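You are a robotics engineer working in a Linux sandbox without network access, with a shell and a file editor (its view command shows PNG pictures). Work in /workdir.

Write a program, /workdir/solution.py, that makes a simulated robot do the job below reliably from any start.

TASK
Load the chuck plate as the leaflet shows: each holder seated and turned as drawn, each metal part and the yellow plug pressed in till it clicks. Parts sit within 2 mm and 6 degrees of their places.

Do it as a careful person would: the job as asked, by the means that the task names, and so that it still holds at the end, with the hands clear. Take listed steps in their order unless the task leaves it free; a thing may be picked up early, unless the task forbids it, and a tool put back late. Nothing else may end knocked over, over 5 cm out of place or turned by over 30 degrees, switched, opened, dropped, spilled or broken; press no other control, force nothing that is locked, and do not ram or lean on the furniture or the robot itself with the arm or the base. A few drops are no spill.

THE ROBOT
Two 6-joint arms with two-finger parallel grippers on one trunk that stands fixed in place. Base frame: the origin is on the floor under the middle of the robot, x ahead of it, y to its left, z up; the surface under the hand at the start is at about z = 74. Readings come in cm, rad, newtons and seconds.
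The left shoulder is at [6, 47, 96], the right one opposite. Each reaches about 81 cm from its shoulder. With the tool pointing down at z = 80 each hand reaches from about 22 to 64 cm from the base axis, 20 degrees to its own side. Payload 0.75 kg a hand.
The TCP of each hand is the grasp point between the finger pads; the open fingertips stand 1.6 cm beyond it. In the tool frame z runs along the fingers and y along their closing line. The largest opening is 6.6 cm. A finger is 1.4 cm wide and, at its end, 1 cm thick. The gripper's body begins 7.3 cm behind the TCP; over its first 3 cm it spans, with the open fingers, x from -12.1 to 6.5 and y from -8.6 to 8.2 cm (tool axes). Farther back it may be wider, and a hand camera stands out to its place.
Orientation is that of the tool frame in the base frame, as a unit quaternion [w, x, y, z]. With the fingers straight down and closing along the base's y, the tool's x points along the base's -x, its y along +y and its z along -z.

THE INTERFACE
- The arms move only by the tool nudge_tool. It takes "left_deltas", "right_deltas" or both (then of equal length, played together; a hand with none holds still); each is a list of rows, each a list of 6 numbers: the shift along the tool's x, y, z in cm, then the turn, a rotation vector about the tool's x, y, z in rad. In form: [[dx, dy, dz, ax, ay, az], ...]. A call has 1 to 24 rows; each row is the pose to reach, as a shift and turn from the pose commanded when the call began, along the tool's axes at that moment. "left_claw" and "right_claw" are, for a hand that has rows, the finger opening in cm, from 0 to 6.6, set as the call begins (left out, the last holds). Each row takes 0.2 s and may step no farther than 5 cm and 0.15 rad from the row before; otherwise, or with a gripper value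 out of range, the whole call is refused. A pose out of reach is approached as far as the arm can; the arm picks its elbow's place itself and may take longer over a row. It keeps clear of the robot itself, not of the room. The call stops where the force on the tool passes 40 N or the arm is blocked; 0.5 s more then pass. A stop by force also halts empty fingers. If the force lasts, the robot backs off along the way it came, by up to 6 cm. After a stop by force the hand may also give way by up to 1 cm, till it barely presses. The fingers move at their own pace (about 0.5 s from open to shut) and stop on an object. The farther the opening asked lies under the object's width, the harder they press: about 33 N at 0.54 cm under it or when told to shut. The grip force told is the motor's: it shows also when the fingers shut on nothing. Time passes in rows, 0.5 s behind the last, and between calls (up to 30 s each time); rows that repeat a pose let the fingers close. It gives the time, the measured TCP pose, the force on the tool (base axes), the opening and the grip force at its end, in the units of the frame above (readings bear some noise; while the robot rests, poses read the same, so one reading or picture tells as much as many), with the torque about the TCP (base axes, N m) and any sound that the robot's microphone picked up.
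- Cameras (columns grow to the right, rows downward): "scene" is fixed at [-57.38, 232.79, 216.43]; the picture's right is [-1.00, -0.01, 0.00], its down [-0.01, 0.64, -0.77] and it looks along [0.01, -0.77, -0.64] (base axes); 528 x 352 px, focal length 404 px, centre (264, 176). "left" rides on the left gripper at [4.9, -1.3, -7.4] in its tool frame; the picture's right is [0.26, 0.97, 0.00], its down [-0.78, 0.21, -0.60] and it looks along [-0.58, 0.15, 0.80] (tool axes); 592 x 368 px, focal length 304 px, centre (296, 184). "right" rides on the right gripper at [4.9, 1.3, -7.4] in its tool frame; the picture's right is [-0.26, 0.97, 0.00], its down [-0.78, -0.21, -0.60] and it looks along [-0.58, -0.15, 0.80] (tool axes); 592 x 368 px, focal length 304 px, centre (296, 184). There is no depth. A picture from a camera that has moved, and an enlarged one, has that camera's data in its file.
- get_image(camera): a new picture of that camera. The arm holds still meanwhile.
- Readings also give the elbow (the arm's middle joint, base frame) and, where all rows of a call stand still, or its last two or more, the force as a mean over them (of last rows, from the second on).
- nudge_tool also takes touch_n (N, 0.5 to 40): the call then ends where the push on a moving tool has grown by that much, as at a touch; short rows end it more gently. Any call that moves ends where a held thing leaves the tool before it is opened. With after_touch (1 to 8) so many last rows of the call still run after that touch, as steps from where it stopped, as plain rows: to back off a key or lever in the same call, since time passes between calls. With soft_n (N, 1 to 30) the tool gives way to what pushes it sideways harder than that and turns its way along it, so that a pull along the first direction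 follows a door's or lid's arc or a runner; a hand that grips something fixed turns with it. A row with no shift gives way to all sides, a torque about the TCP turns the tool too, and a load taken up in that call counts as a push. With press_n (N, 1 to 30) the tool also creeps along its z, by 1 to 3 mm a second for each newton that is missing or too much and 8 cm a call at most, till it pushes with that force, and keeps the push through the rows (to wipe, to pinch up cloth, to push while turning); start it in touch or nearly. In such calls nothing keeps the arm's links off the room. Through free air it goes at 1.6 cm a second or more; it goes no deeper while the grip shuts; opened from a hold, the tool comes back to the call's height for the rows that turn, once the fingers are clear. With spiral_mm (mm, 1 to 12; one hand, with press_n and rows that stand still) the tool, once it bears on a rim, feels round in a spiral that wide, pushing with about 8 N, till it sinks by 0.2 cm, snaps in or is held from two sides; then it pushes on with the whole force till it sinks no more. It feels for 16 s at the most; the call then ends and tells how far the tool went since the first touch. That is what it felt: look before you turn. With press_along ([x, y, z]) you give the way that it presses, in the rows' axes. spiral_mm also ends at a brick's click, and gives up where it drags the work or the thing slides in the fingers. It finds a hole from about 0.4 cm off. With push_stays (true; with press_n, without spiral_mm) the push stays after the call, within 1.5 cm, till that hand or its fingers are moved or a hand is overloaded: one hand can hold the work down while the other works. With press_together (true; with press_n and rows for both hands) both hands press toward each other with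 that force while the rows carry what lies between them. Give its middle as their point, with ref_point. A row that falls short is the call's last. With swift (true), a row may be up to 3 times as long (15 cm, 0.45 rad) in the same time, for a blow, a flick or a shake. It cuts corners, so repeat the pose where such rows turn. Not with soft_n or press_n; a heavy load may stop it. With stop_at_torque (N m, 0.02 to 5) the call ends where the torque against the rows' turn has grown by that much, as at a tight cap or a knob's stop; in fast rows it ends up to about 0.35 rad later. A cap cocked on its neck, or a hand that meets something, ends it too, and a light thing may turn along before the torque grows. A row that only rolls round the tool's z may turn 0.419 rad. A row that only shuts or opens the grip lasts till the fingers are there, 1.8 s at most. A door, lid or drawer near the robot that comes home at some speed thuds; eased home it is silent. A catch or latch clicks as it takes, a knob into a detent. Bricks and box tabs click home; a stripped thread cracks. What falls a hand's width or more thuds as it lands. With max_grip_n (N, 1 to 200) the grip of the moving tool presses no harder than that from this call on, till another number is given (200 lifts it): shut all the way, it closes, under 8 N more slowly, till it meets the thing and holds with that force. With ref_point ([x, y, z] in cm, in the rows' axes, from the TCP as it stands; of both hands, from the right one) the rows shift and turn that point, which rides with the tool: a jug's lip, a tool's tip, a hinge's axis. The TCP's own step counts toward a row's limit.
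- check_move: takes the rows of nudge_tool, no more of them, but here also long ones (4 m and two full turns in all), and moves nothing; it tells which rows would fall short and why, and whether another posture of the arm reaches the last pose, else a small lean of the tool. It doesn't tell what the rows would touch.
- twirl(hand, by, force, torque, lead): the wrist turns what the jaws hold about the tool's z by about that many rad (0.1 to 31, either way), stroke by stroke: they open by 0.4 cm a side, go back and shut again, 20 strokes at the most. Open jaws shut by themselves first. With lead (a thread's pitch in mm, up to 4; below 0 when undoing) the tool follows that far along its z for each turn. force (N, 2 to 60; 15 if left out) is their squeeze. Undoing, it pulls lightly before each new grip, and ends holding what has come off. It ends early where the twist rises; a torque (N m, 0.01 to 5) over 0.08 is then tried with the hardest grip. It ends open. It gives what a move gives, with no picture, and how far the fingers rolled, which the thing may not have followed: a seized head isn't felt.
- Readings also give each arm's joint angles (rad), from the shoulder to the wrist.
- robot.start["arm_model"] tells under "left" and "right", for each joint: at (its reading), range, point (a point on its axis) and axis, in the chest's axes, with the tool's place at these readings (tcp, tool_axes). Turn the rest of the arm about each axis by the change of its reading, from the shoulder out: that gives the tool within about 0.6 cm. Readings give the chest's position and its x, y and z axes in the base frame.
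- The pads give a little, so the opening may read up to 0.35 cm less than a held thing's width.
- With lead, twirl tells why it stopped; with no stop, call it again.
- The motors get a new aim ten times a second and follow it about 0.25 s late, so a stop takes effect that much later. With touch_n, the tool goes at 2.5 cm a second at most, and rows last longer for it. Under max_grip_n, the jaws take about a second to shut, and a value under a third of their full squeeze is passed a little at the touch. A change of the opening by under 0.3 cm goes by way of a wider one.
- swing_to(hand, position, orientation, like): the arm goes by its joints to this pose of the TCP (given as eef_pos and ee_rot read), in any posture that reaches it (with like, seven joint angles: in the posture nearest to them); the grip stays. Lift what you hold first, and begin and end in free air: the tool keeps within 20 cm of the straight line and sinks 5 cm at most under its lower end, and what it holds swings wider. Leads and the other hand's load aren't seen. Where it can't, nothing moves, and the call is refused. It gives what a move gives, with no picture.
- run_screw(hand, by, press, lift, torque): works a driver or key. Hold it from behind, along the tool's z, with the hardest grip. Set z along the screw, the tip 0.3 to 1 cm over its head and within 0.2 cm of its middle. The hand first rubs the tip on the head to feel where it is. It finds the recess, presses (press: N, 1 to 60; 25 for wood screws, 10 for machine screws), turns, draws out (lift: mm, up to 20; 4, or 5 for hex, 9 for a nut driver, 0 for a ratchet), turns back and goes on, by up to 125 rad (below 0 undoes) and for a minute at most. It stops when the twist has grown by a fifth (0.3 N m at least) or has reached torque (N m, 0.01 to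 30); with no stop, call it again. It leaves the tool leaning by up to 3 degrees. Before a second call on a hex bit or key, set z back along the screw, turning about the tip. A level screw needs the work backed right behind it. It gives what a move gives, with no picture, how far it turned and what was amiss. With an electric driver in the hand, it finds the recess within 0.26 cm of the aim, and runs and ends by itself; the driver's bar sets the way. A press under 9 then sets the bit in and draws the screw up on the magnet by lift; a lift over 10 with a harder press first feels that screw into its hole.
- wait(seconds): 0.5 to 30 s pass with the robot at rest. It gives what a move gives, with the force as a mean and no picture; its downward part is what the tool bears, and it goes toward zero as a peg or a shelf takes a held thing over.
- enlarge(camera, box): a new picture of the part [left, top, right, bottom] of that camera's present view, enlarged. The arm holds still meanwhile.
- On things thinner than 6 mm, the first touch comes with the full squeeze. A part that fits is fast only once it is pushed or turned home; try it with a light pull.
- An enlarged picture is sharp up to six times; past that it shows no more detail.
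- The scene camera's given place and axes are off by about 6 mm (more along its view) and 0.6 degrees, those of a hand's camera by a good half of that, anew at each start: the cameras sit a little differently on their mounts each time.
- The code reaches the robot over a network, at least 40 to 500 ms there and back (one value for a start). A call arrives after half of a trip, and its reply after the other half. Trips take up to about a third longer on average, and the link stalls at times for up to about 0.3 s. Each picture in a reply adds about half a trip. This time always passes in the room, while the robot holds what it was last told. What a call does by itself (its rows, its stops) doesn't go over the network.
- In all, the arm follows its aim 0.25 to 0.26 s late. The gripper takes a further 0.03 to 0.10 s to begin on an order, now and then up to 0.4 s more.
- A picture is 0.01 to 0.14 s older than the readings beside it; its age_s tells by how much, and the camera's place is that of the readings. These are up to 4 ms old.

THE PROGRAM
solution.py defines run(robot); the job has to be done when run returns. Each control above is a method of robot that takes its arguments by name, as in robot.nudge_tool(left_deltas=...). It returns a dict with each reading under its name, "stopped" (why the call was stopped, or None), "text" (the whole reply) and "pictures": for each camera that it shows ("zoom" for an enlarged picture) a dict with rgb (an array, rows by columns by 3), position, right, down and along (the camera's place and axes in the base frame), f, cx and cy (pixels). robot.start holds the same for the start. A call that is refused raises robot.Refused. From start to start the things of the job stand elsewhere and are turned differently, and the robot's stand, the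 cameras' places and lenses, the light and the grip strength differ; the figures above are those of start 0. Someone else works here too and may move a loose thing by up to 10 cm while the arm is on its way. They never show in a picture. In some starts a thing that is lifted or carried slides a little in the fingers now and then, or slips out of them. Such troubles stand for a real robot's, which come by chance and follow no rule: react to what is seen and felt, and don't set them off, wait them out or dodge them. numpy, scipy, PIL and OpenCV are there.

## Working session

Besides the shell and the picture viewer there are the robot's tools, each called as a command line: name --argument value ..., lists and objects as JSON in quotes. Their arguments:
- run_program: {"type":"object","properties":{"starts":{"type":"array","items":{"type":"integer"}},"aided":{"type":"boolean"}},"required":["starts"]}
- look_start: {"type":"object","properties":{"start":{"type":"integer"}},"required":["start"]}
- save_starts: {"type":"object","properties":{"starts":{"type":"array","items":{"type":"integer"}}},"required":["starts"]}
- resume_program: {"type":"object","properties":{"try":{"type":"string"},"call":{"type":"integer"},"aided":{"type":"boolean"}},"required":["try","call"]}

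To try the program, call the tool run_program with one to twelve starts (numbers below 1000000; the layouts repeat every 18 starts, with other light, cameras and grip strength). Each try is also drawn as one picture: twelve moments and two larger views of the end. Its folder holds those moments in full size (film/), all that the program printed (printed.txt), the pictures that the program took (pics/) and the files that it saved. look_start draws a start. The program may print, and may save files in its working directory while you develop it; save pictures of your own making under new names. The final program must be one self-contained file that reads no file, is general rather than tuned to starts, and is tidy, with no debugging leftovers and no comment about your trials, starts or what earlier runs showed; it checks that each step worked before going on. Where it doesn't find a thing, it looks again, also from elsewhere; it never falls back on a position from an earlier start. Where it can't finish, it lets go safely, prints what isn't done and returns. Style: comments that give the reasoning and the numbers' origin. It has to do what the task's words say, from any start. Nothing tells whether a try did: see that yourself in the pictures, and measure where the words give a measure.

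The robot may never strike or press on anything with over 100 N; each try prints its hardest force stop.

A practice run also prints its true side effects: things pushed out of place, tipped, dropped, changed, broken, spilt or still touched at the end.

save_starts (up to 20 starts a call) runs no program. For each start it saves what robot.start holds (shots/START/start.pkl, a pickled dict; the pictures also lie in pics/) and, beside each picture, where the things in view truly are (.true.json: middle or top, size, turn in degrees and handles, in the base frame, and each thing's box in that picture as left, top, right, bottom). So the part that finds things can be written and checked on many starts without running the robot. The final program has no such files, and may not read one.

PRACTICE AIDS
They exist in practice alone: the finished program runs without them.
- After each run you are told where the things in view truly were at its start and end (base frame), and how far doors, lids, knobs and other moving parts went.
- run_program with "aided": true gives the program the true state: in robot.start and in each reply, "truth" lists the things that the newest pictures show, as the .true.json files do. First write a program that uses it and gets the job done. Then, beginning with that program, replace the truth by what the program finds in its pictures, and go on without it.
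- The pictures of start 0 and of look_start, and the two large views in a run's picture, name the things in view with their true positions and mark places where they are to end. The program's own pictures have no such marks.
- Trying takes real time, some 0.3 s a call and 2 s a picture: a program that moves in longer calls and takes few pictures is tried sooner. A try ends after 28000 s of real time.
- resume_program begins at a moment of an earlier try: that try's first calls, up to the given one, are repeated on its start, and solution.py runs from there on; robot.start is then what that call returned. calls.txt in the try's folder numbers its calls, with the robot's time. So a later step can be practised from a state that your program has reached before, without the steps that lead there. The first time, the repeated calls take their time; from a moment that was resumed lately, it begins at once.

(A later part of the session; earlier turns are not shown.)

View /workdir/tmp/s.png

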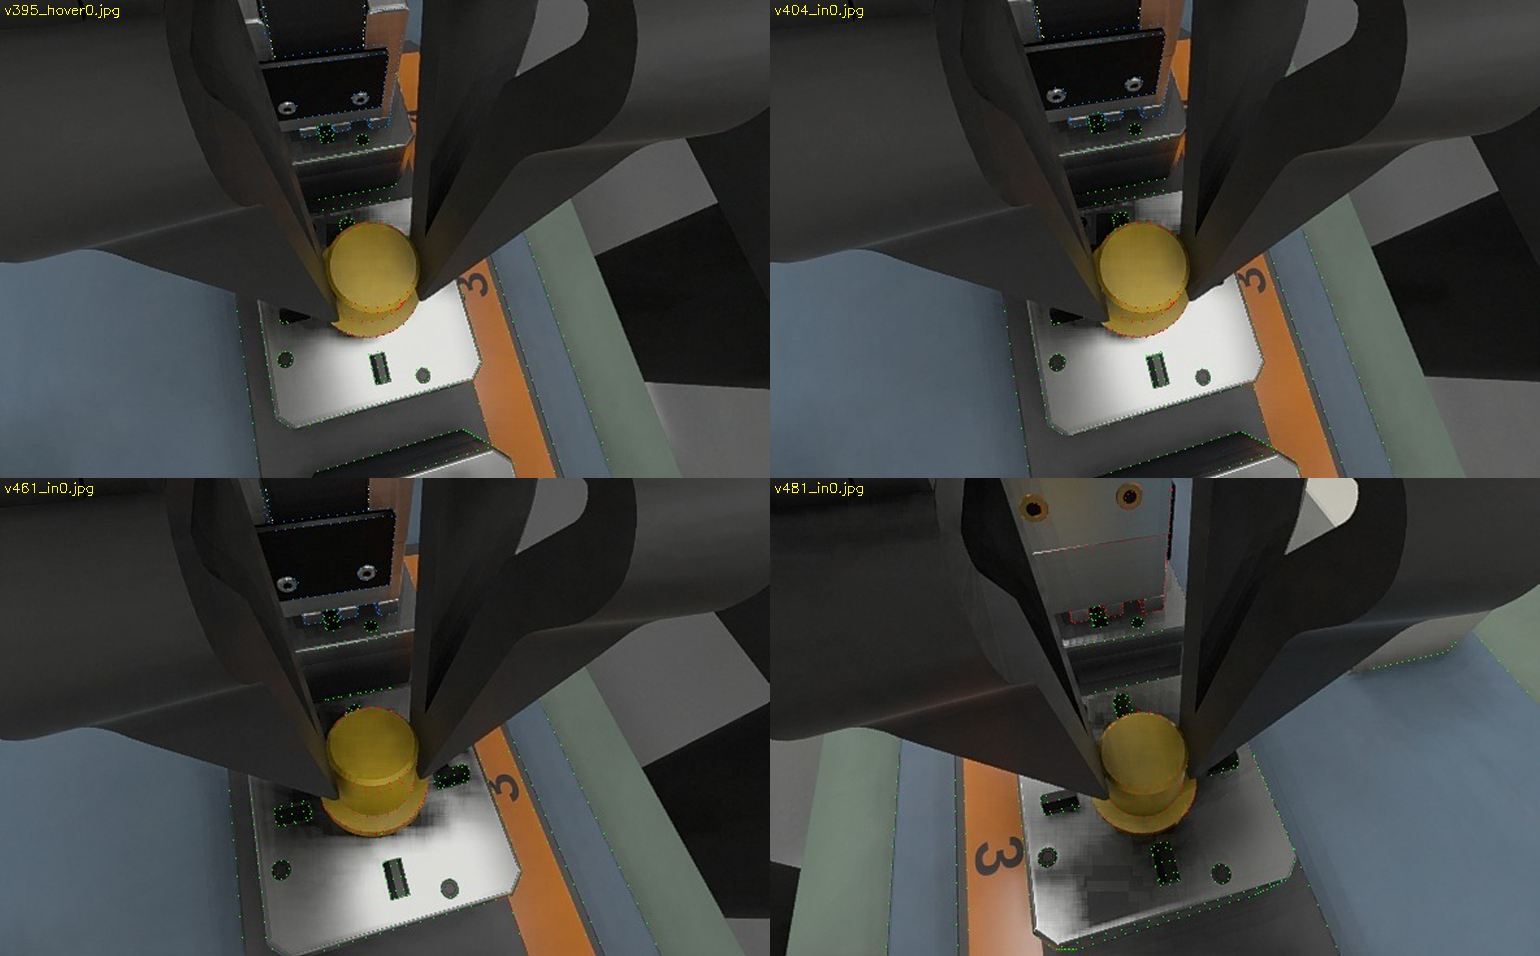

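```bash
cd /workdir && wc -l src/*.py dev/*.py && cat build.sh
```

```text
    84 src/a_geom.py
   345 src/b_shapes.py
   292 src/c_arm.py
   214 src/d_vision.py
   251 src/e_search.py
   405 src/f_cell.py
   223 src/g_plan.py
   374 src/h_job.py
   235 dev/b_shapes_param.py
    13 dev/d1.py
    21 dev/d2.py
    18 dev/d3.py
    27 dev/data.py
    16 dev/e1.py
    16 dev/e2.py
    22 dev/e3.py
     4 dev/ed.py
    17 dev/f1.py
    16 dev/fr.py
    58 dev/kin0.py
     9 dev/lay.py
    37 dev/lib0.py
    64 dev/log.py
    55 dev/m2.py
    30 dev/m3.py
    32 dev/m_static.py
    18 dev/m_static2.py
   133 dev/meas.py
    22 dev/o1.py
    23 dev/o2.py
    31 dev/o3.py
    22 dev/o4.py
    18 dev/o5.py
    35 dev/p1.py
    24 dev/p2.py
    31 dev/p3.py
    37 dev/p4.py
    16 dev/p5.py
     7 dev/prod.py
    15 dev/q1.py
     5 dev/q2.py
     9 dev/v0.py
     7 dev/v1.py
    13 dev/v2.py
    13 dev/v3.py
    29 dev/x1.py
    31 dev/x2.py
    19 dev/x3.py
    12 dev/x4.py
    36 dev/y0.py
    11 dev/y1.py
    19 dev/y2.py
    11 dev/y3.py
     7 dev/z1.py
  3532 total
#!/bin/bash
# usage: build.sh [extra files appended]  -> solution.py
cat src/*.py "$@" > solution.py
```

```bash
cd /workdir && cat src/h_job.py
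```

```text
# ----------------------------------------------------------------------------------------------
# The job.
# ----------------------------------------------------------------------------------------------

class Goal:
    """A place that the leaflet shows filled, and all the poses in which a thing fills it."""

    def __init__(self, kind, chuck, quarter_turns=0):
        self.kind, self.chuck = kind, chuck
        seat = pose(CHUCKS[chuck], about(EZ, quarter_turns * np.pi / 2))
        if kind in SEATS:
            self.holder, self.pose = None, raised(seat, SEATS[kind])
        else:
            self.holder = next(goal for goal in HOLDER_GOALS if goal.chuck == chuck)
            self.pose = in_holder(kind, self.holder.pose)
        self.poses = self.pose @ pose(axes=yaws(360, 30 if kind is PLUG else 180))

    def holds(self, thing):
        """Whether the thing sits here.  A look is good to a millimetre and a degree or two."""
        shift, angle = difference(self.pose, thing.pose)
        if self.kind is PLUG:
            angle = np.arccos(min(thing.pose[2, 2], 1)) / 2
        return thing.kind is self.kind and shift < 0.25 and angle < 5 * DEG


# The leaflet's steps: the holders, with the one in chuck 2 across the others; the parts; the plug.
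HOLDER_GOALS = [Goal(HOLDER, 1), Goal(HOLDER, 2, quarter_turns=1), Goal(HOLDER, 4)]
STEPS = [HOLDER_GOALS, [Goal(SLIT_BLOCK, 1), Goal(COMB, 2), Goal(PUNCH, 4)], [Goal(PLUG, 3)]]


# A part can land on a holder's cheeks, 1.16 cm short of its seat; nothing else stops that low.
LAST_EDGE = 0.9


def mouth_of(kind, site):
    """How high over a site a thing enters its bore or slot; 0 if it is just set down there."""
    in_bore = site[2, 2] > 0.99 and norm((BORES - site[:3, 3])[:, :2]).min() < 0.3
    return in_bore * (kind.foot - SEATS[kind] if kind in SEATS else SLOT_RIM - SLOT_FLOOR)


def between_pads(kind, T, width):
    """A thing's pose in the tool's frame, once the pads have squared and centred it."""
    axis, _, low, high = max((face for face in kind.faces if face[1] == width),
                             key=lambda face: abs(T[1, :3] @ face[0]))
    axis = T[:3, :3] @ axis
    T = pose(PAD * EZ, turn(np.cross(axis, EY) * np.sign(axis[1]))) @ pose(-PAD * EZ) @ T
    return pose(-carry(T, (low + high) / 2) * EY) @ T


class Job:
    def __init__(self, robot):
        self.cell = Cell(robot)
        self.fitted = {}                            # for each goal reached, the thing in it
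        self.banned = []                            # grasps that failed, each with its arm
        self.setbacks = collections.Counter()       # for each kind

    # -- knowing where things are --------------------------------------------------------------

    def missing(self):
        kinds = [thing.kind for thing in self.cell.things]
        return [kind for kind in KINDS for _ in range(kind.count - kinds.count(kind))]

    def confirm(self, shots):
        """Strikes off each thing whose place the shots show plainly, but without it."""
        cell = self.cell
        for thing in cell.standing([cell.board, cell.leaflet]):
            before = thing.pose
            if cell.refit(thing, shots, doubt(0.15, 1), widenings=(9,)):
                if len(shots) == 1 and difference(before, thing.pose)[0] < 0.5:
                    thing.pose = before             # a glance is no better than what was known
            elif thing.seen > 25 and thing.found < 0.45 * thing.seen:
                print(cell.lose(thing, 'is no longer where it was'))
        self.fitted = {goal: thing for goal, thing in self.fitted.items()
                       if thing in cell.things and goal.holds(thing)}

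    def search(self, shots, middle, reach):
        """Surveys the field within `reach` of `middle`, and looks there for all that is missing."""
        cell, spots = self.cell, grid(np.arange(*FIELD_X), np.arange(*FIELD_Y), [0])
        spots = spots[norm((spots - middle)[:, :2]) < reach]
        whole = reach > 50
        arms = np.repeat(cell.arms, 6) if whole else [cell.nearer_arm(middle)] * 4
        cell.survey(spots[(spots % (4 if whole else 2) == 0).all(1)] + 2 * EZ, shots, arms)
        self.confirm(shots)
        search = Search(shots, cell.standing())
        if cell.leaflet is None:
            cell.leaflet = search.leaflet(leaflet_shape())
            search = Search(shots, cell.standing())
        found = search.things(self.missing(), spots)
        cell.things += found
        NOTE('found', [(b.kind.name, b.pose[:3, 3].round(1), round(b.pose[2, 2], 2)) for b in found])
        for thing in found:
            if thing.kind is SLIT_BLOCK:
                self.tell_ends(thing, shots)

    def tell_ends(self, block, shots):
        """The slit block's outline is the same upside down, so its slits have to be seen."""
        cell, close_ups = self.cell, []
        for _ in range(5):
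            screens = screens_of(cell.standing([block]))
            upper, lower = sum(slit_marks(shot, block.pose, screens) for shot in shots + close_ups)
            NOTE('slits', upper * 1e4, lower * 1e4)
            # A fair view of the slits gives 0.0005 or more, and a plain half a twentieth of that.
            if max(upper, lower) > 2e-4 + 5 * min(upper, lower):
                break
            cell.survey(slit_faces(block.pose)[:, :, ::6, ::8].reshape(-1, 3), close_ups,
                        [cell.nearer_arm(block.pose[:3, 3])], (18, 30), steepness=(25, 80))
        if lower > upper:
            block.pose = block.pose @ pose(axes=about(EX, np.pi))

    def take_stock(self, shots=()):
        """Finds what is missing: first round where a thing was lost, then all over, twice."""
        cell, shots = self.cell, list(shots)
        for reach in (15, 100, 100):
            if (self.missing() or cell.leaflet is None) and (reach > 50 or cell.lost_at is not None):
                self.search(shots, np.zeros(3) if reach > 50 else cell.lost_at, reach)
        cell.lost_at, cell.surveyed = None, True

    # -- taking and placing --------------------------------------------------------------------

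    def sight(self, arm, thing):
        cell = self.cell
        shot = cell.look(arm)
        found = cell.refit(thing, [shot], doubt(0.15, 1))
        SAW('sight', shot, cell.standing())
        if not found:
            raise cell.lose(thing, 'is not where it was')
        return shot

    def withdraw(self, arm, width):
        """Takes all force off the arm, opens the hand and draws it back."""
        arm.load = None
        arm.nudge(np.array([arm.posture] * 2), push=np.zeros(3))
        arm.nudge(arm.aim[None], 3, claw=opening_for(width), push=np.zeros(3))
        self.cell.glide(arm, drawn_back(arm.tool, BACK_OFF))

    def take(self, thing, leg):
        cell, arm, planned = self.cell, leg.arm, thing.pose
        cell.travel(cell.other(arm), PARKED)
        cell.travel(arm, arm.posture_for(drawn_back(planned @ leg.grasp, BACK_OFF)),
                    claw=opening_for(leg.width))
        self.confirm([self.sight(arm, thing)])
        shift, angle = difference(planned, thing.pose)
        if not cell.surveyed or shift > 0.8 or angle > 10 * DEG:
            raise Stuck(f'things have moved near the {thing.kind.name}')
        try:
            cell.glide(arm, drawn_back(thing.pose @ leg.grasp, 2.5))
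            self.sight(arm, thing)
            for _ in range(2):
                cell.glide(arm, thing.pose @ leg.grasp)
                NOTE('tool err', step_between(pose(), inverse(thing.pose @ leg.grasp) @ arm.tool))
                if norm(step_between(thing.pose @ leg.grasp, arm.tool)[:3]) < 0.25:
                    break
            arm.nudge(arm.aim[None], 4, claw=0, push=np.zeros(3))
            # The pads give by 0.35 cm at most, and a skew grasp reads wider.
            if not -0.45 < arm.opening - leg.width < 0.9:
                raise cell.lose(thing, 'was not gripped')
        except Stuck:
            self.banned.append((arm, planned @ leg.grasp))
            self.withdraw(arm, leg.width)
            raise
        arm.load, arm.gripped = thing, leg.width
        arm.held = inverse(arm.eye) @ between_pads(thing.kind, inverse(arm.tool) @ thing.pose, leg.width)

    def carry_to(self, arm, *poses, **options):
        self.cell.glide(arm, *(poses @ inverse(arm.in_hand)), **options)

    def line_up(self, arm, at):
        """Corrects by sight until the load's lower end is within a millimetre or so of its aim."""
        tip = pose(-arm.load.kind.foot * EZ * (at[2, 2] > 0.99))
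        for _ in range(3):
            self.carry_to(arm, at)
            shot = self.cell.look(arm)
            error = step_between(at @ tip, arm.load.pose @ tip)
            NOTE('hover err', error, shot.saw_load)
            if norm(error[:2]) < 0.13 and abs(error[2]) < 0.4 and norm(error[3:]) < 2 * DEG:
                break
        SAW('hover', shot, [arm.load] + self.cell.standing())

    def sink(self, arm, site, most):
        """Lowers the load in short steps.

        The soft arm strays by a millimetre or two as it sinks, and a part has less play than that
        between the holder's cheeks.  So each step is aimed off by what the readings tell, and a
        load that lands on an edge is rubbed round lightly till it drops in.  Only once it is past
        all edges is it pushed, harder each time that it sinks no more, to a click or `most` N.
        """
        cell, clicks = self.cell, self.cell.clicks
        error, lead, push, rubs = (arm.tool @ arm.in_hand - site)[:3, 3], np.zeros(3), 0, 0
        reach = site[:3, 3] - drawn_back(arm.tool, HAND)[:3, 3]
        while push <= most and rubs < 5 and not (cell.clicks > clicks and error[2] < 0.25):
            rubbing = push > 0 and error[2] > LAST_EDGE
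            asides = lead + (0.1 + 0.08 * rubs) * (site[:3, :3] @ np.c_[EY, EX, -EY, -EX, 0 * EX]).T
            asides = asides if rubbing else lead[None]
            # Steering is left to the wrist, whose friction is the least.
            aims = stepped(raised(site, max(error[2] - (0.2 if rubbing else 0.5), 0)),
                           np.c_[asides, np.cross(reach, asides) / (reach @ reach)])
            self.carry_to(arm, *aims, push=-push * EZ, pace=0.15 if rubbing else 0.25)
            before, error = error, (arm.tool @ arm.in_hand - site)[:3, 3]
            NOTE('sink', push, step_between(site, arm.tool @ arm.in_hand), lead)
            stalled = error[2] > before[2] - 0.15
            if error[2] > LAST_EDGE:
                lead = np.clip(lead - 0.6 * error * [1, 1, 0], -0.4, 0.4)
                push, rubs = 3 * stalled, rubs + stalled
            else:
                lead, push = np.zeros(3), push + 4 * stalled

    def place(self, arm, site, in_it=False):
        """Puts the load on or into a site, and lets go."""
        cell, thing, clicks = self.cell, arm.load, self.cell.clicks
        mouth = mouth_of(thing.kind, site)
        clicking = mouth > 0 and thing.kind is not HOLDER
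        if not in_it:
            cell.travel(arm, arm.posture_for(raised(site, mouth + 2.8) @ inverse(arm.in_hand)))
            cell.look(arm)
        for attempt in range(6):
            height = (thing.pose - site)[2, 3]
            with reported(Stopped):
                # Every other try goes on from where the last one ended, with what a look has told.
                if height > mouth + 0.3 or attempt % 2 == 0 and height > 0.3 and not in_it:
                    self.line_up(arm, raised(site, mouth + 0.7))
                self.sink(arm, site, 28 if clicking else 8)             # the catches take about 12 N
            shot, in_it = cell.look(arm), False
            SAW('in', shot, [arm.load] + cell.standing())
            NOTE('placed', cell.clicks > clicks, step_between(site, thing.pose))
            if (thing.pose - site)[2, 3] < (0.3 if mouth else 0.6) and (
                    not clicking or cell.clicks > clicks or attempt >= 2):
                break
        else:
            raise Stuck(f'the {thing.kind.name} would not go into its place')
        self.withdraw(arm, arm.gripped)
        self.sight(arm, thing)
        NOTE('RESTS', step_between(site, thing.pose))

    def put_down(self, arm):
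        """Gets rid of the load: on a free place if it can, else gently on whatever is below."""
        cell, thing = self.cell, arm.load
        sites = stopovers(thing, cell.standing())[0]
        for _ in range(3):
            legs = arm.load and Plan(cell, thing, sites, direct=True).legs
            if legs:
                sites = sites[norm((sites - legs[0].site)[:, :3, 3]) > 5]
                with reported():
                    self.place(arm, legs[0].site)
        if arm.load:
            x, y, height = *(arm.tool @ arm.in_hand)[:2, 3], np.inf
            if x < BOARD_X[0] + 5 or not BOARD_Y[0] < y < BOARD_Y[1] - 2:
                raise Stuck(f'the {thing.kind.name} could fall off the table if it were let go here')
            while arm.tool[2, 3] < height - 0.3:
                height = arm.tool[2, 3]
                cell.glide(arm, raised(arm.tool, -0.8), push=-3 * EZ)
            thing.pose = arm.tool @ arm.in_hand
            self.withdraw(arm, arm.gripped)
            self.sight(arm, thing)

    # -- the order of things -------------------------------------------------------------------

    def plan(self, thing, goals, direct=False):
        plan = Plan(self.cell, thing, np.vstack([goal.poses for goal in goals]), self.banned, direct)
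        plan.goals = goals
        return plan

    def next_plan(self):
        """A plan for a thing of the leaflet's earliest step that can still be worked on; or None."""
        for step in STEPS:
            goals = [goal for goal in step if goal not in self.fitted and self.setbacks[goal.kind] < 9
                     and (goal.holder is None or goal.holder in self.fitted)]
            things = [thing for thing in self.cell.things if thing not in self.fitted.values()
                      and any(goal.kind is thing.kind for goal in goals)]
            plans = {(thing, goal): self.plan(thing, [goal], direct=True)
                     for thing in things for goal in goals if goal.kind is thing.kind}
            if step is HOLDER_GOALS and plans:
                # The holders are alike, so they are dealt out as suits the arms best, and those
                # that are easy to get go first, which makes room for the others.
                deal = min((list(zip(things, order)) for order in itertools.permutations(goals)),
                           key=lambda pairs: sum(min(plans[pair].cost, 14) for pair in pairs))
                plan = min((plans[pair] for pair in deal), key=lambda plan: plan.cost)
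                if plan.cost < 2.5 * LEG:
                    return plan
                things.sort(key=lambda thing: thing.pose[0, 3])
            elif plans:
                # Each part that is fitted stands in the way of the next, so the hardest goes first.
                things = [thing for thing, _ in sorted(plans, key=lambda pair: -plans[pair].cost)]
            for thing in things:
                plan = self.plan(thing, [goal for goal in goals if goal.kind is thing.kind])
                if plan.legs:
                    return plan

    def carry_out(self, plan):
        """Does a plan's first leg.  What follows is planned anew from how the thing then lies."""
        cell, thing, leg = self.cell, plan.thing, plan.legs[0]
        arm, start = leg.arm, thing.pose
        self.take(thing, leg)
        shift, angle = difference(thing.pose, leg.site)
        in_it = leg.last and shift < mouth_of(thing.kind, leg.site) - 0.3 and angle < 8 * DEG
        try:
            if not in_it:
                cell.glide(arm, raised(arm.tool, LIFT))
                shot = cell.look(arm)
                SAW('lift', shot, [thing] + cell.standing())
                NOTE('in hand', shot.saw_load, arm.opening, step_between(inverse(leg.grasp), arm.in_hand))
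            for last_try in (False, False, True):
                shift, angle = difference(inverse(leg.grasp), arm.in_hand)
                if shift > 0.5 or angle > 6 * DEG:
                    legs = self.plan(thing, plan.goals).legs
                    if not legs:
                        raise Stuck(f'the {thing.kind.name} sits too badly in the hand')
                    leg = legs[0]
                try:
                    self.place(arm, leg.site, in_it)
                    break
                except Stuck as trouble:
                    if last_try or not arm.load:
                        raise
                    print(trouble)
                    in_it = False
        except Stuck:
            if arm.load:
                self.banned.append((arm, start @ plan.legs[0].grasp))
            raise
        self.fitted.update({goal: thing for goal in plan.goals if leg.last and goal.holds(thing)})

    def inspect(self):
        """Looks over the plate with both hands; tells whether all that was fitted still sits."""
        cell, shots, count = self.cell, [], len(self.fitted)
        if count:
            cell.survey(np.vstack([carry(thing.pose, thing.shape.points[::12])
                                   for thing in self.fitted.values()]), shots, cell.arms, (22, 34),
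                        steepness=(35, 70))
            self.confirm(shots)
        return len(self.fitted) == count

    def work(self):
        cell = self.cell
        self.take_stock([cell.find_board()])
        CHECKPOINT(self)
        for _ in range(45):
            plan = None
            try:
                for arm in cell.arms:
                    if arm.load:
                        self.put_down(arm)
                if not cell.surveyed:
                    self.take_stock()
                plan = self.next_plan()
                if plan:
                    PLANNED(plan)
                    self.carry_out(plan)
                    CHECKPOINT(self)
                elif self.inspect():
                    return
            except Stuck as trouble:
                print(trouble)
                NOTE('TROUBLE', trouble)
                self.setbacks[plan and plan.thing.kind] += 1

    def finish(self):
        """Lets go of any load, takes the hands out of the way and tells what is not done."""
        for arm in self.cell.arms:
            if arm.load:
                with reported():
                    self.put_down(arm)
            with reported():
                self.cell.travel(arm, PARKED)
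        undone = [f'the {goal.kind.name} at chuck {goal.chuck}' for step in STEPS for goal in step if goal not in self.fitted]
        print('Not done: ' + ', '.join(undone) if undone else 'The chuck plate is loaded.')


def run(robot):
    job = Job(robot)
    with reported():
        job.work()
    job.finish()
```

```bash
cd /workdir && cat src/f_cell.py
```

```text
# ----------------------------------------------------------------------------------------------
# The cell: what stands where, moves that keep clear of it, and pictures tied to the board.
# ----------------------------------------------------------------------------------------------

# In the base frame: the trunk; and what is kept out of until it has been looked at, namely the
# layer in which the tallest thing could stand and the back of the table, where leaflets stand.
TRUNK = Solids([box((-20, 17), 62, (0, 97))])
UNSEEN_LAYER = Solids([box(200, 200, (70, BOARD_HEIGHT + 11))])
UNSEEN_BACK = Solids([box((64, 200), 200, (70, BOARD_HEIGHT + 27))])
# In the board's frame: the part of the table that is searched, and the rest, which stays unseen.
FIELD_X, FIELD_Y = (-12, 37), (-50, 42)
UNSEEN_SIDE = Solids([box(200, (-200, FIELD_Y[0] - 2), (-5, 8)),
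                      box((20, 200), (-200, FIELD_Y[0] - 2), (-5, 27))])
PARKED = np.array([0, -0.35, 1.85, 0, 1.6, 0])     # the hand high and close to its own shoulder
# With a load and a straighter elbow than this, the joints' friction reads as 40 N and stops it.
LEAST_BEND = 0.58


class Stuck(Exception):
    """A step could not be done as planned."""


class Stopped(Stuck):
    """A move ended before its last row."""


@contextlib.contextmanager
def reported(kind=Stuck):
    """Trouble of this kind ends the block and is printed, but goes no further."""
    try:
        yield
    except kind as trouble:
        print(trouble)


def shoulder_spared(path):
    """The path with the pads in much the same places, but a shoulder that never rises."""
    def pads(q):
        return drawn_back(links(q)[6], -PAD)[:, :3, 3] / 100

    places, path = pads(path), path.copy()
    path[:, 1] = np.maximum.accumulate(path[:, 1])
    for _ in range(4):
        slopes = jacobians(path)[2] * (np.arange(6) != 1)[:, None]
        damped = inverse(slopes.swapaxes(1, 2) @ slopes + 0.05 ** 2 * np.eye(3))
        path += (slopes @ damped @ (places - pads(path))[..., None])[..., 0]
    return path[path[:, 2] > min(LEAST_BEND, path[1, 2] - 0.01, path[0, 2] - 0.03)]


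def eased(count):
    return (1 - np.cos(np.arange(1, count + 1) * np.pi / count)) / 2


class Cell:
    def __init__(self, robot):
        self.robot = robot
        self.arms = [Arm(robot, side) for side in ('left', 'right')]
        self.board = Body(board_shape(), pose())
        self.leaflet = None
        self.things = []
        self.surveyed = False
        self.lost_at = None                         # where a missing thing is to be sought first
        self.clicks = 0

    def other(self, arm):
        return self.arms[arm is self.arms[0]]

    def carrier(self, thing):
        return next((arm for arm in self.arms if arm.load is thing), None)

    def lose(self, thing, why):
        """Strikes a thing off the list, so that it will be sought anew."""
        self.things.remove(thing)
        self.lost_at, self.surveyed = thing.pose[:3, 3], False
        return Stuck(f'the {thing.kind.name} {why}')

    def listen(self, reply):
        self.clicks += 'snap' in reply['text'] or 'click' in reply['text']
        return reply

    def standing(self, but=()):
        """The bodies on the table."""
        held = [arm.load for arm in self.arms]
        return [body for body in [self.board, self.leaflet] + self.things
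                if body is not None and body not in but and body not in held]

    def obstacles(self, arm, but=(), with_other_arm=True):
        found = [(TABLE, pose()), (TRUNK, arm.base)] + screens_of(self.standing(but))
        found += [(UNSEEN_SIDE, pose()) if self.surveyed else (UNSEEN_LAYER, arm.base)]
        found += [(UNSEEN_BACK, arm.base)] * (self.leaflet is None)
        other = self.other(arm)
        if with_other_arm:
            found += other.parts()
            if other.load:
                found.append((other.load.shape.solids, other.tool @ other.in_hand))
        return found

    def room(self, arm, postures):
        """How clear the arm and its load are of everything, in each of the postures."""
        points = list(arm.skin(postures, arm.opening))
        if arm.load:
            points.append(carry(arm.tool_at(postures) @ arm.in_hand, arm.load.kind.skin))
        return gaps(np.concatenate(points, -2), self.obstacles(arm))

    # -- moving --------------------------------------------------------------------------------

    def follow(self, arm, path, pace, rest=0, **options):
        """Runs along a dense path of postures, by `pace` cm a row at most; each call eases in and out.

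        Near full stretch the force reading makes much of the joints' friction, so that shoulder
        and elbow have to go slowly there, or the robot would stop.
        """
        tools = arm.tool_at(path)
        steps, turns = step_between(tools[:-1], tools[1:]), np.abs(np.diff(path, axis=0))
        rows = np.max([norm(steps[:, :3]), 30 * norm(steps[:, 3:]), 20 * turns.max(1),
                       42 * turns[:, 1:3].max(1) / path[1:, 2]], 0) / pace
        # With little torque to spare, the shoulder rises by about 0.1 rad a second at most.
        rows = np.maximum(rows, -75 * np.diff(path[:, 1]) * (burden(path[1:], arm.weight) > 0.88))
        rows = np.r_[0, np.cumsum(rows + 1e-6)]
        calls = int(rows[-1] / (13 - rest)) + 1
        for call in range(calls):
            # Easing makes the middle rows pi/2 times as long as the mean.
            at = (call + eased(int(np.pi / 2 * rows[-1] / calls) + 2)) * rows[-1] / calls
            postures = np.column_stack([np.interp(at, rows, angles) for angles in path.T])
            reply = self.listen(arm.nudge(postures, rest * (call == calls - 1), **options))
            if arm.load and arm.opening < 0.5:
                thing, arm.load = arm.load, None
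                thing.pose = arm.tool @ arm.in_hand
                raise self.lose(thing, 'slipped out of the fingers')
            sagging = options.get('push') is None and (arm.tool_at(arm.aim) - arm.tool)[2, 3] > 3
            if sagging and burden(arm.posture, arm.weight) > 0.92:
                arm.strength = max(arm.strength - 0.02, 0.9)
            if sagging or reply['stopped']:
                raise Stopped(f'the {arm.side} arm: {reply["stopped"] or "it did not rise"}')

    def waypoints(self, arm, start, goal):
        """The start, the goal, and postures through which a way between them may lead."""
        # Leaning back at the shoulder lifts the hand at any reach; the wrist keeps its aim.
        lifts = np.outer([0.12, 0.25, 0.4, 0.6], [0, -1, 0, 0, 1, 0])
        points = [start + lifts, goal + lifts]
        # A load that is too much for the shoulder is raised by the elbow or by a roll of the
        # forearm, and then folded in under or beside the forearm till the shoulder can take it.
        if burden(start, arm.weight) > arm.strength:
            folds = start + grid([0], [0], [-0.3, -0.15, 0, 0.2, 0.4], [-1.4, -0.7, 0, 0.7, 1.4],
                                 [0, 0.5, 1, 2], [0])
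            points += [folds, folds - [0, 0.35, 0, 0, 0, 0]]
        low, high = arm.errors[arm.OFFSET] + [JOINTS_LOW, JOINTS_HIGH]
        low[2] = LEAST_BEND
        points = np.clip(np.vstack(points), np.min([low, start, goal], 0), np.max([high, start, goal], 0))
        return np.vstack([start, goal, np.unique(points, axis=0)])

    def route(self, arm, goal):
        """The legs of the shortest way that is clear and asks no more of the shoulder than it can
        give.  Each leg is tested only once it is part of the best way so far.
        """
        nodes = self.waypoints(arm, arm.posture, goal)
        ends, rooms = arm.tool_at(nodes[:2])[:, :3, 3], self.room(arm, nodes[:2])

        def squeeze(postures):
            # In flight the arm may be 2 cm off its way; near the ends it is slow and true.
            away = norm(arm.tool_at(postures)[:, None, :3, 3] - ends)
            needed = np.minimum(2.5, (rooms - 0.3 * np.abs(rooms) + 0.2 * away).min(1) - 0.1)
            short = (needed - self.room(arm, postures)).clip(0)
            return np.where(short < 0.3 + 0.6 * needed.clip(0), 15 * short, np.inf)

        def overload(postures):
            excess = (burden(postures, arm.weight) - arm.strength).clip(0)
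            return np.where(excess < 0.04, 200 * excess, np.inf)

        def leg(a, b):
            return np.linspace(nodes[a], nodes[b], 2 + int(12 * lengths[a, b]))

        steps = nodes - nodes[:, None]
        lengths, rising = norm(steps * [3, 3, 2.5, 1, 1, 0.8]), steps[..., 1] < -0.01
        tight, heavy = squeeze(nodes), overload(nodes)
        costs = 1 + lengths + np.maximum.outer(tight, tight) + np.where(rising, np.maximum.outer(heavy, heavy), 0)
        tested = set()
        while len(tested) < 500:
            (_, cost, *_), before = dijkstra(costs, indices=0, return_predecessors=True)
            if np.isinf(cost):
                break
            way = [(before[1], 1)]
            while way[0][0] != 0:
                way.insert(0, (before[way[0][0]], way[0][0]))
            if tested.issuperset(way):
                NOTE('route', arm.side, cost, len(way), len(tested), 'burden', burden(nodes[:2], arm.weight))
                return [leg(a, b) for a, b in way]
            for a, b in set(way) - tested:
                costs[a, b] = (1 + lengths[a, b] + squeeze(leg(a, b)).max()
                               + (overload(leg(a, b)).max() if rising[a, b] else 0))
                tested.add((a, b))
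        raise Stuck(f'no clear way for the {arm.side} arm')

    def travel(self, arm, goal, **options):
        """Goes to a posture; after a stop it tries again more slowly."""
        if np.isnan(goal).any():
            raise Stuck(f'out of the {arm.side} arm\'s reach')
        for pace in (3.0 if arm.load else 4.0, 1.5, 0.8):
            if np.abs(goal - arm.posture).max() < 0.03 and not options:
                return
            try:
                for leg in self.route(arm, goal):
                    self.follow(arm, leg, pace, **options)
                return
            except Stopped as stop:
                NOTE('STOPPED', stop)
                trouble = stop
        raise trouble

    def glide(self, arm, *targets, pace=0.8, **options):
        """Moves the tool along straight lines.  In touch, they go on from where the last one aimed."""
        start = arm.posture if options.get('push') is None else arm.aim
        corners = [arm.tool_at(start), *targets]
        tools = np.vstack([stepped(a, np.outer(np.linspace(0, 1, 12), step_between(a, b)))
                           for a, b in zip(corners, corners[1:])])
        path = arm.posture_for(tools)
        if np.isnan(path).any() or np.abs(np.diff(path, axis=0)).max() > 0.5:
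            raise Stuck(f'out of the {arm.side} arm\'s reach')
        if options.get('push') is None and burden(start, arm.weight) > arm.strength:
            path = shoulder_spared(path)
        self.follow(arm, path, pace, **options)

    # -- looking -------------------------------------------------------------------------------

    def shoot(self, arm):
        picture = self.listen(self.robot.get_image(camera=arm.side))['pictures'][arm.side]
        return Shot(arm, picture, self.other(arm))

    def enlarge(self, arm, shot, points):
        """Adds an enlargement that holds the points, unless it would gain little."""
        whole = shot.pictures[0]
        pixels = np.clip(whole.project(carry(inverse(shot.pose), points)), 0, whole.size)
        share = max((np.ptp(pixels, axis=0) + 16) / whole.size)
        if share < 0.75:
            size = whole.size * max(share, 1 / 5)
            corner = np.clip((pixels.min(0) + pixels.max(0) - size) / 2, 0, whole.size - size)
            reply = self.robot.enlarge(camera=arm.side, box=np.r_[corner, corner + size].round().tolist())
            shot.pictures.append(Picture(reply['pictures']['zoom']))

    def board_merit(self, shot, count=160):
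        """A function that rates poses of the board in the shot, from edges that show at present."""
        shape = self.board.shape
        some = shot.edges(self.board, screens_of(self.standing([self.board])))
        if len(some) < 30:
            return None
        some = RANDOM.choice(some, count, p=shape.lengths[some] / shape.lengths[some].sum())
        return lambda poses, tolerance: shot.evidence(
            shot.edge_map(tolerance), carry(poses, shape.points[some]),
            shape.tangents[some] @ np.swapaxes(poses[:, :3, :3], 1, 2), np.zeros((1, 3))).mean((1, 2))

    def register(self, arm, shot, least=25):
        """Finds where the camera truly was, from the board's edges, and teaches that to the arm."""
        expected, prior = shot.pose, shot.covariance
        screens = screens_of(self.standing([self.board]))
        for widening in (0, 2, 12):
            shot.pose = expected
            merit = self.board_merit(shot) if widening else True
            if merit is None:
                break
            if widening:
                shot.pose = home_in(lambda cameras, tolerance: merit(expected @ inverse(cameras), tolerance),
                                    expected, widening * prior)
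            elif np.trace(prior[3:, 3:]) > (0.8 * DEG) ** 2:
                continue                            # too unsure for the fit's reach of 5 pixels
            fit([shot], [self.board], {shot: prior * (1 + widening)}, screens)
            NOTE('reg', arm.side, widening, self.board.found / self.board.seen, self.board.seen, step_between(expected, shot.pose))
            if self.board.found > max(0.6 * self.board.seen, least):
                # The shapes' own small errors set a floor under what one picture can tell.
                arm.learn(shot.pose, shot.measured + doubt(0.03, 0.06))
                shot.covariance = shot.covariance + doubt(0.01, 0.02)
                if not self.other(arm).taught:
                    self.other(arm).guess = arm.base
                return True
        shot.pose, shot.covariance = expected, prior
        return False

    def refit(self, body, shots, spread, widenings=(4, 25)):
        """Draws a body onto its edges near where it was last seen; tells whether they are there.

        Where the fit is right, 0.7 to 1 of the edges in sight are found.
        """
        before, others, best = body.pose, self.standing([body]), (0.6, None)
        for widening in (0, *widenings):
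            if widening:
                merit = Search(shots, others).merit(body.shape, before)
                body.pose = home_in(merit, before, widening * spread)
            fit(shots, [body], {body: spread * max(widening, 1)}, screens_of(others))
            NOTE('refit', body.kind.name, widening, body.found / body.seen, body.seen, step_between(before, body.pose))
            # A wider search has to do clearly better, since it has more chances of a false match.
            share = body.found / body.seen - 0.05 * bool(widening)
            if share > best[0] and body.found > (12 if widening else 6):
                best = share, body.pose
            if best[0] > 0.75:
                break
        body.pose = before if best[1] is None else best[1]
        return best[1] is not None

    def find_load(self, arm, shot):
        """Finds anew how the load sits in the hand."""
        load, pads = arm.load, drawn_back(shot.pose @ inverse(arm.eye), -PAD)
        # Between flat pads a thing can slide and swivel, but hardly move in any other way.
        spread = doubt([0.2, 0.1, 0.2], [0.8, 2.5, 0.8], pads[:3, :3])
        swivels = pads @ pose(axes=about(EY, np.arange(-90, 91, 6) * DEG)) @ inverse(pads)
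        load.pose = shot.pose @ arm.held
        if not self.refit(load, [shot], spread):
            search, guesses = Search([shot], self.standing()), swivels @ load.pose
            load.pose = max(guesses, key=lambda T: search.merit(load.shape, T)(T[None], 5)[0])
            if not self.refit(load, [shot], spread):
                return False
        arm.held = inverse(shot.pose) @ load.pose
        return True

    def look(self, arm, focus=None):
        """A shot whose camera is tied to the board."""
        shot = self.shoot(arm)
        if focus is not None:
            self.enlarge(arm, shot, focus)
        if arm.load:
            shot.saw_load = self.find_load(arm, shot)
            shot.fingers.append((arm.load.shape.solids, arm.held))
            shot.maps = {}
        self.register(arm, shot)
        if arm.load:
            arm.load.pose = shot.pose @ arm.held
        return shot

    def viewpoint(self, arm, points, distances, earlier, steepness=(45, 88)):
        """A clear posture from which the camera sees most of the points, and from another side
        than the earlier shots did; or None.
        """
        count, lens = 6000, Picture(self.robot.start['pictures'][arm.side])
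        aims = points[RANDOM.integers(len(points), size=count)] / 2 + points.mean(0) / 2
        sights = about(EZ, RANDOM.uniform(-np.pi, np.pi, count)) @ about(
            EY, np.pi / 2 + RANDOM.uniform(*steepness, count) * DEG)
        # The aim lies in the upper half of the picture, which the fingers leave free.
        axes = (sights @ about(EZ, RANDOM.uniform(-np.pi, np.pi, count))
                @ about(EX, -RANDOM.uniform(5, 22, count) * DEG))
        cameras = pose(aims - sights[:, :, 2] * RANDOM.uniform(*distances, (count, 1)), axes)
        postures = arm.posture_for(cameras @ inverse(arm.eye))
        usable = (arm.leeway(postures) > 0.1) & (postures[:, 2] > 0.65)
        cameras, postures = cameras[usable], postures[usable]

        seen = carry(inverse(cameras), points)
        fingers = [(FINGER_SOLIDS, inverse(arm.eye) @ T) for T in finger_frames(arm.opening)]
        worth = (lens.holds(lens.project(seen), 15) & (seen[..., 2] > 5)
                 & (first_met(np.zeros(3), seen.reshape(-1, 3), fingers, 0.3) >= 1).reshape(seen.shape[:2]))
        worth = worth * np.minimum(1, np.mean(distances) / norm(seen)) ** 2
        screens = screens_of(self.standing())
        for shot in earlier:
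            eye = shot.pose[:3, 3]
            saw = shot.covers(points, screens, 15) & (norm(points - eye) < 1.3 * max(distances))
            likeness = (unit(cameras[:, None, :3, 3] - points) * unit(eye - points)).sum(-1)
            worth = worth * np.where(saw, 0.6 * np.minimum(np.arccos(likeness.clip(-1, 1)), 1), 1)
        thrift = 1 / (1 + 0.08 * norm(postures - arm.posture))
        screens += self.other(arm).parts()
        best = 0, None
        for k in np.argsort(-worth.sum(1) * thrift)[:400]:
            if worth[k].sum() * thrift[k] <= 1.03 * best[0]:
                break
            merit = thrift[k] * worth[k] @ (first_met(cameras[k, :3, 3], points, screens) >= 1)
            if merit > best[0] and self.room(arm, postures[k]) > 2.5:
                best = merit, postures[k]
        return best[1]

    # -- the first looks -----------------------------------------------------------------------

    def find_board(self):
        """Looks down on the table from several places until the board has been found."""
        shape = self.board.shape
        for arm, y in zip(self.arms * 3, (10, -10, 25, -25, 0, -40)):
            self.travel(self.other(arm), PARKED)
            tool = pose([27, y, 110 - BOARD_HEIGHT], about(EY, np.pi + 5 * DEG))
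            self.travel(arm, arm.posture_for(tool))
            shot, base = self.shoot(arm), arm.guess
            # The board is tried at every cm and every 3 degrees; the tolerance of 5 pixels takes
            # up these steps and the camera's tilt.
            some = shape.showing(np.array([-3.0, 0, 45]))
            some = RANDOM.choice(some, 200, p=shape.lengths[some] / shape.lengths[some].sum())
            shifts = np.array(list(itertools.product(np.arange(25, 56.0), np.arange(-35, 36.0), [0])))
            guesses = []
            for axes in about(EZ, np.arange(0, 360, 3) * DEG):
                merits = shot.evidence(shot.edge_map(5), shape.points[some] @ axes.T,
                                       shape.tangents[some] @ axes.T, shifts).mean(0)
                guesses.append((merits.max(), pose(shifts[merits.argmax()], axes)))
            for _, guess in sorted(guesses, key=lambda pair: -pair[0])[:4]:
                arm.guess = inverse(guess) @ base
                shot.pose, shot.covariance = arm.camera()
                shot.others = []
                if self.register(arm, shot, least=150):
                    return shot
            arm.guess = base
        raise Stuck('the board with the chuck plate was not found')

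    def survey(self, points, shots, arms, distances=(28, 42), **options):
        """Adds a shot for each of the arms listed, each to show most that is new of the points."""
        for arm in arms:
            self.travel(self.other(arm), PARKED)
            posture = self.viewpoint(arm, points, distances, shots, **options)
            if posture is not None:
                self.travel(arm, posture)
                shots.append(self.look(arm, points))

    def nearer_arm(self, place):
        return min(self.arms, key=lambda arm: norm(arm.mount()[:3, 3] - place))
```

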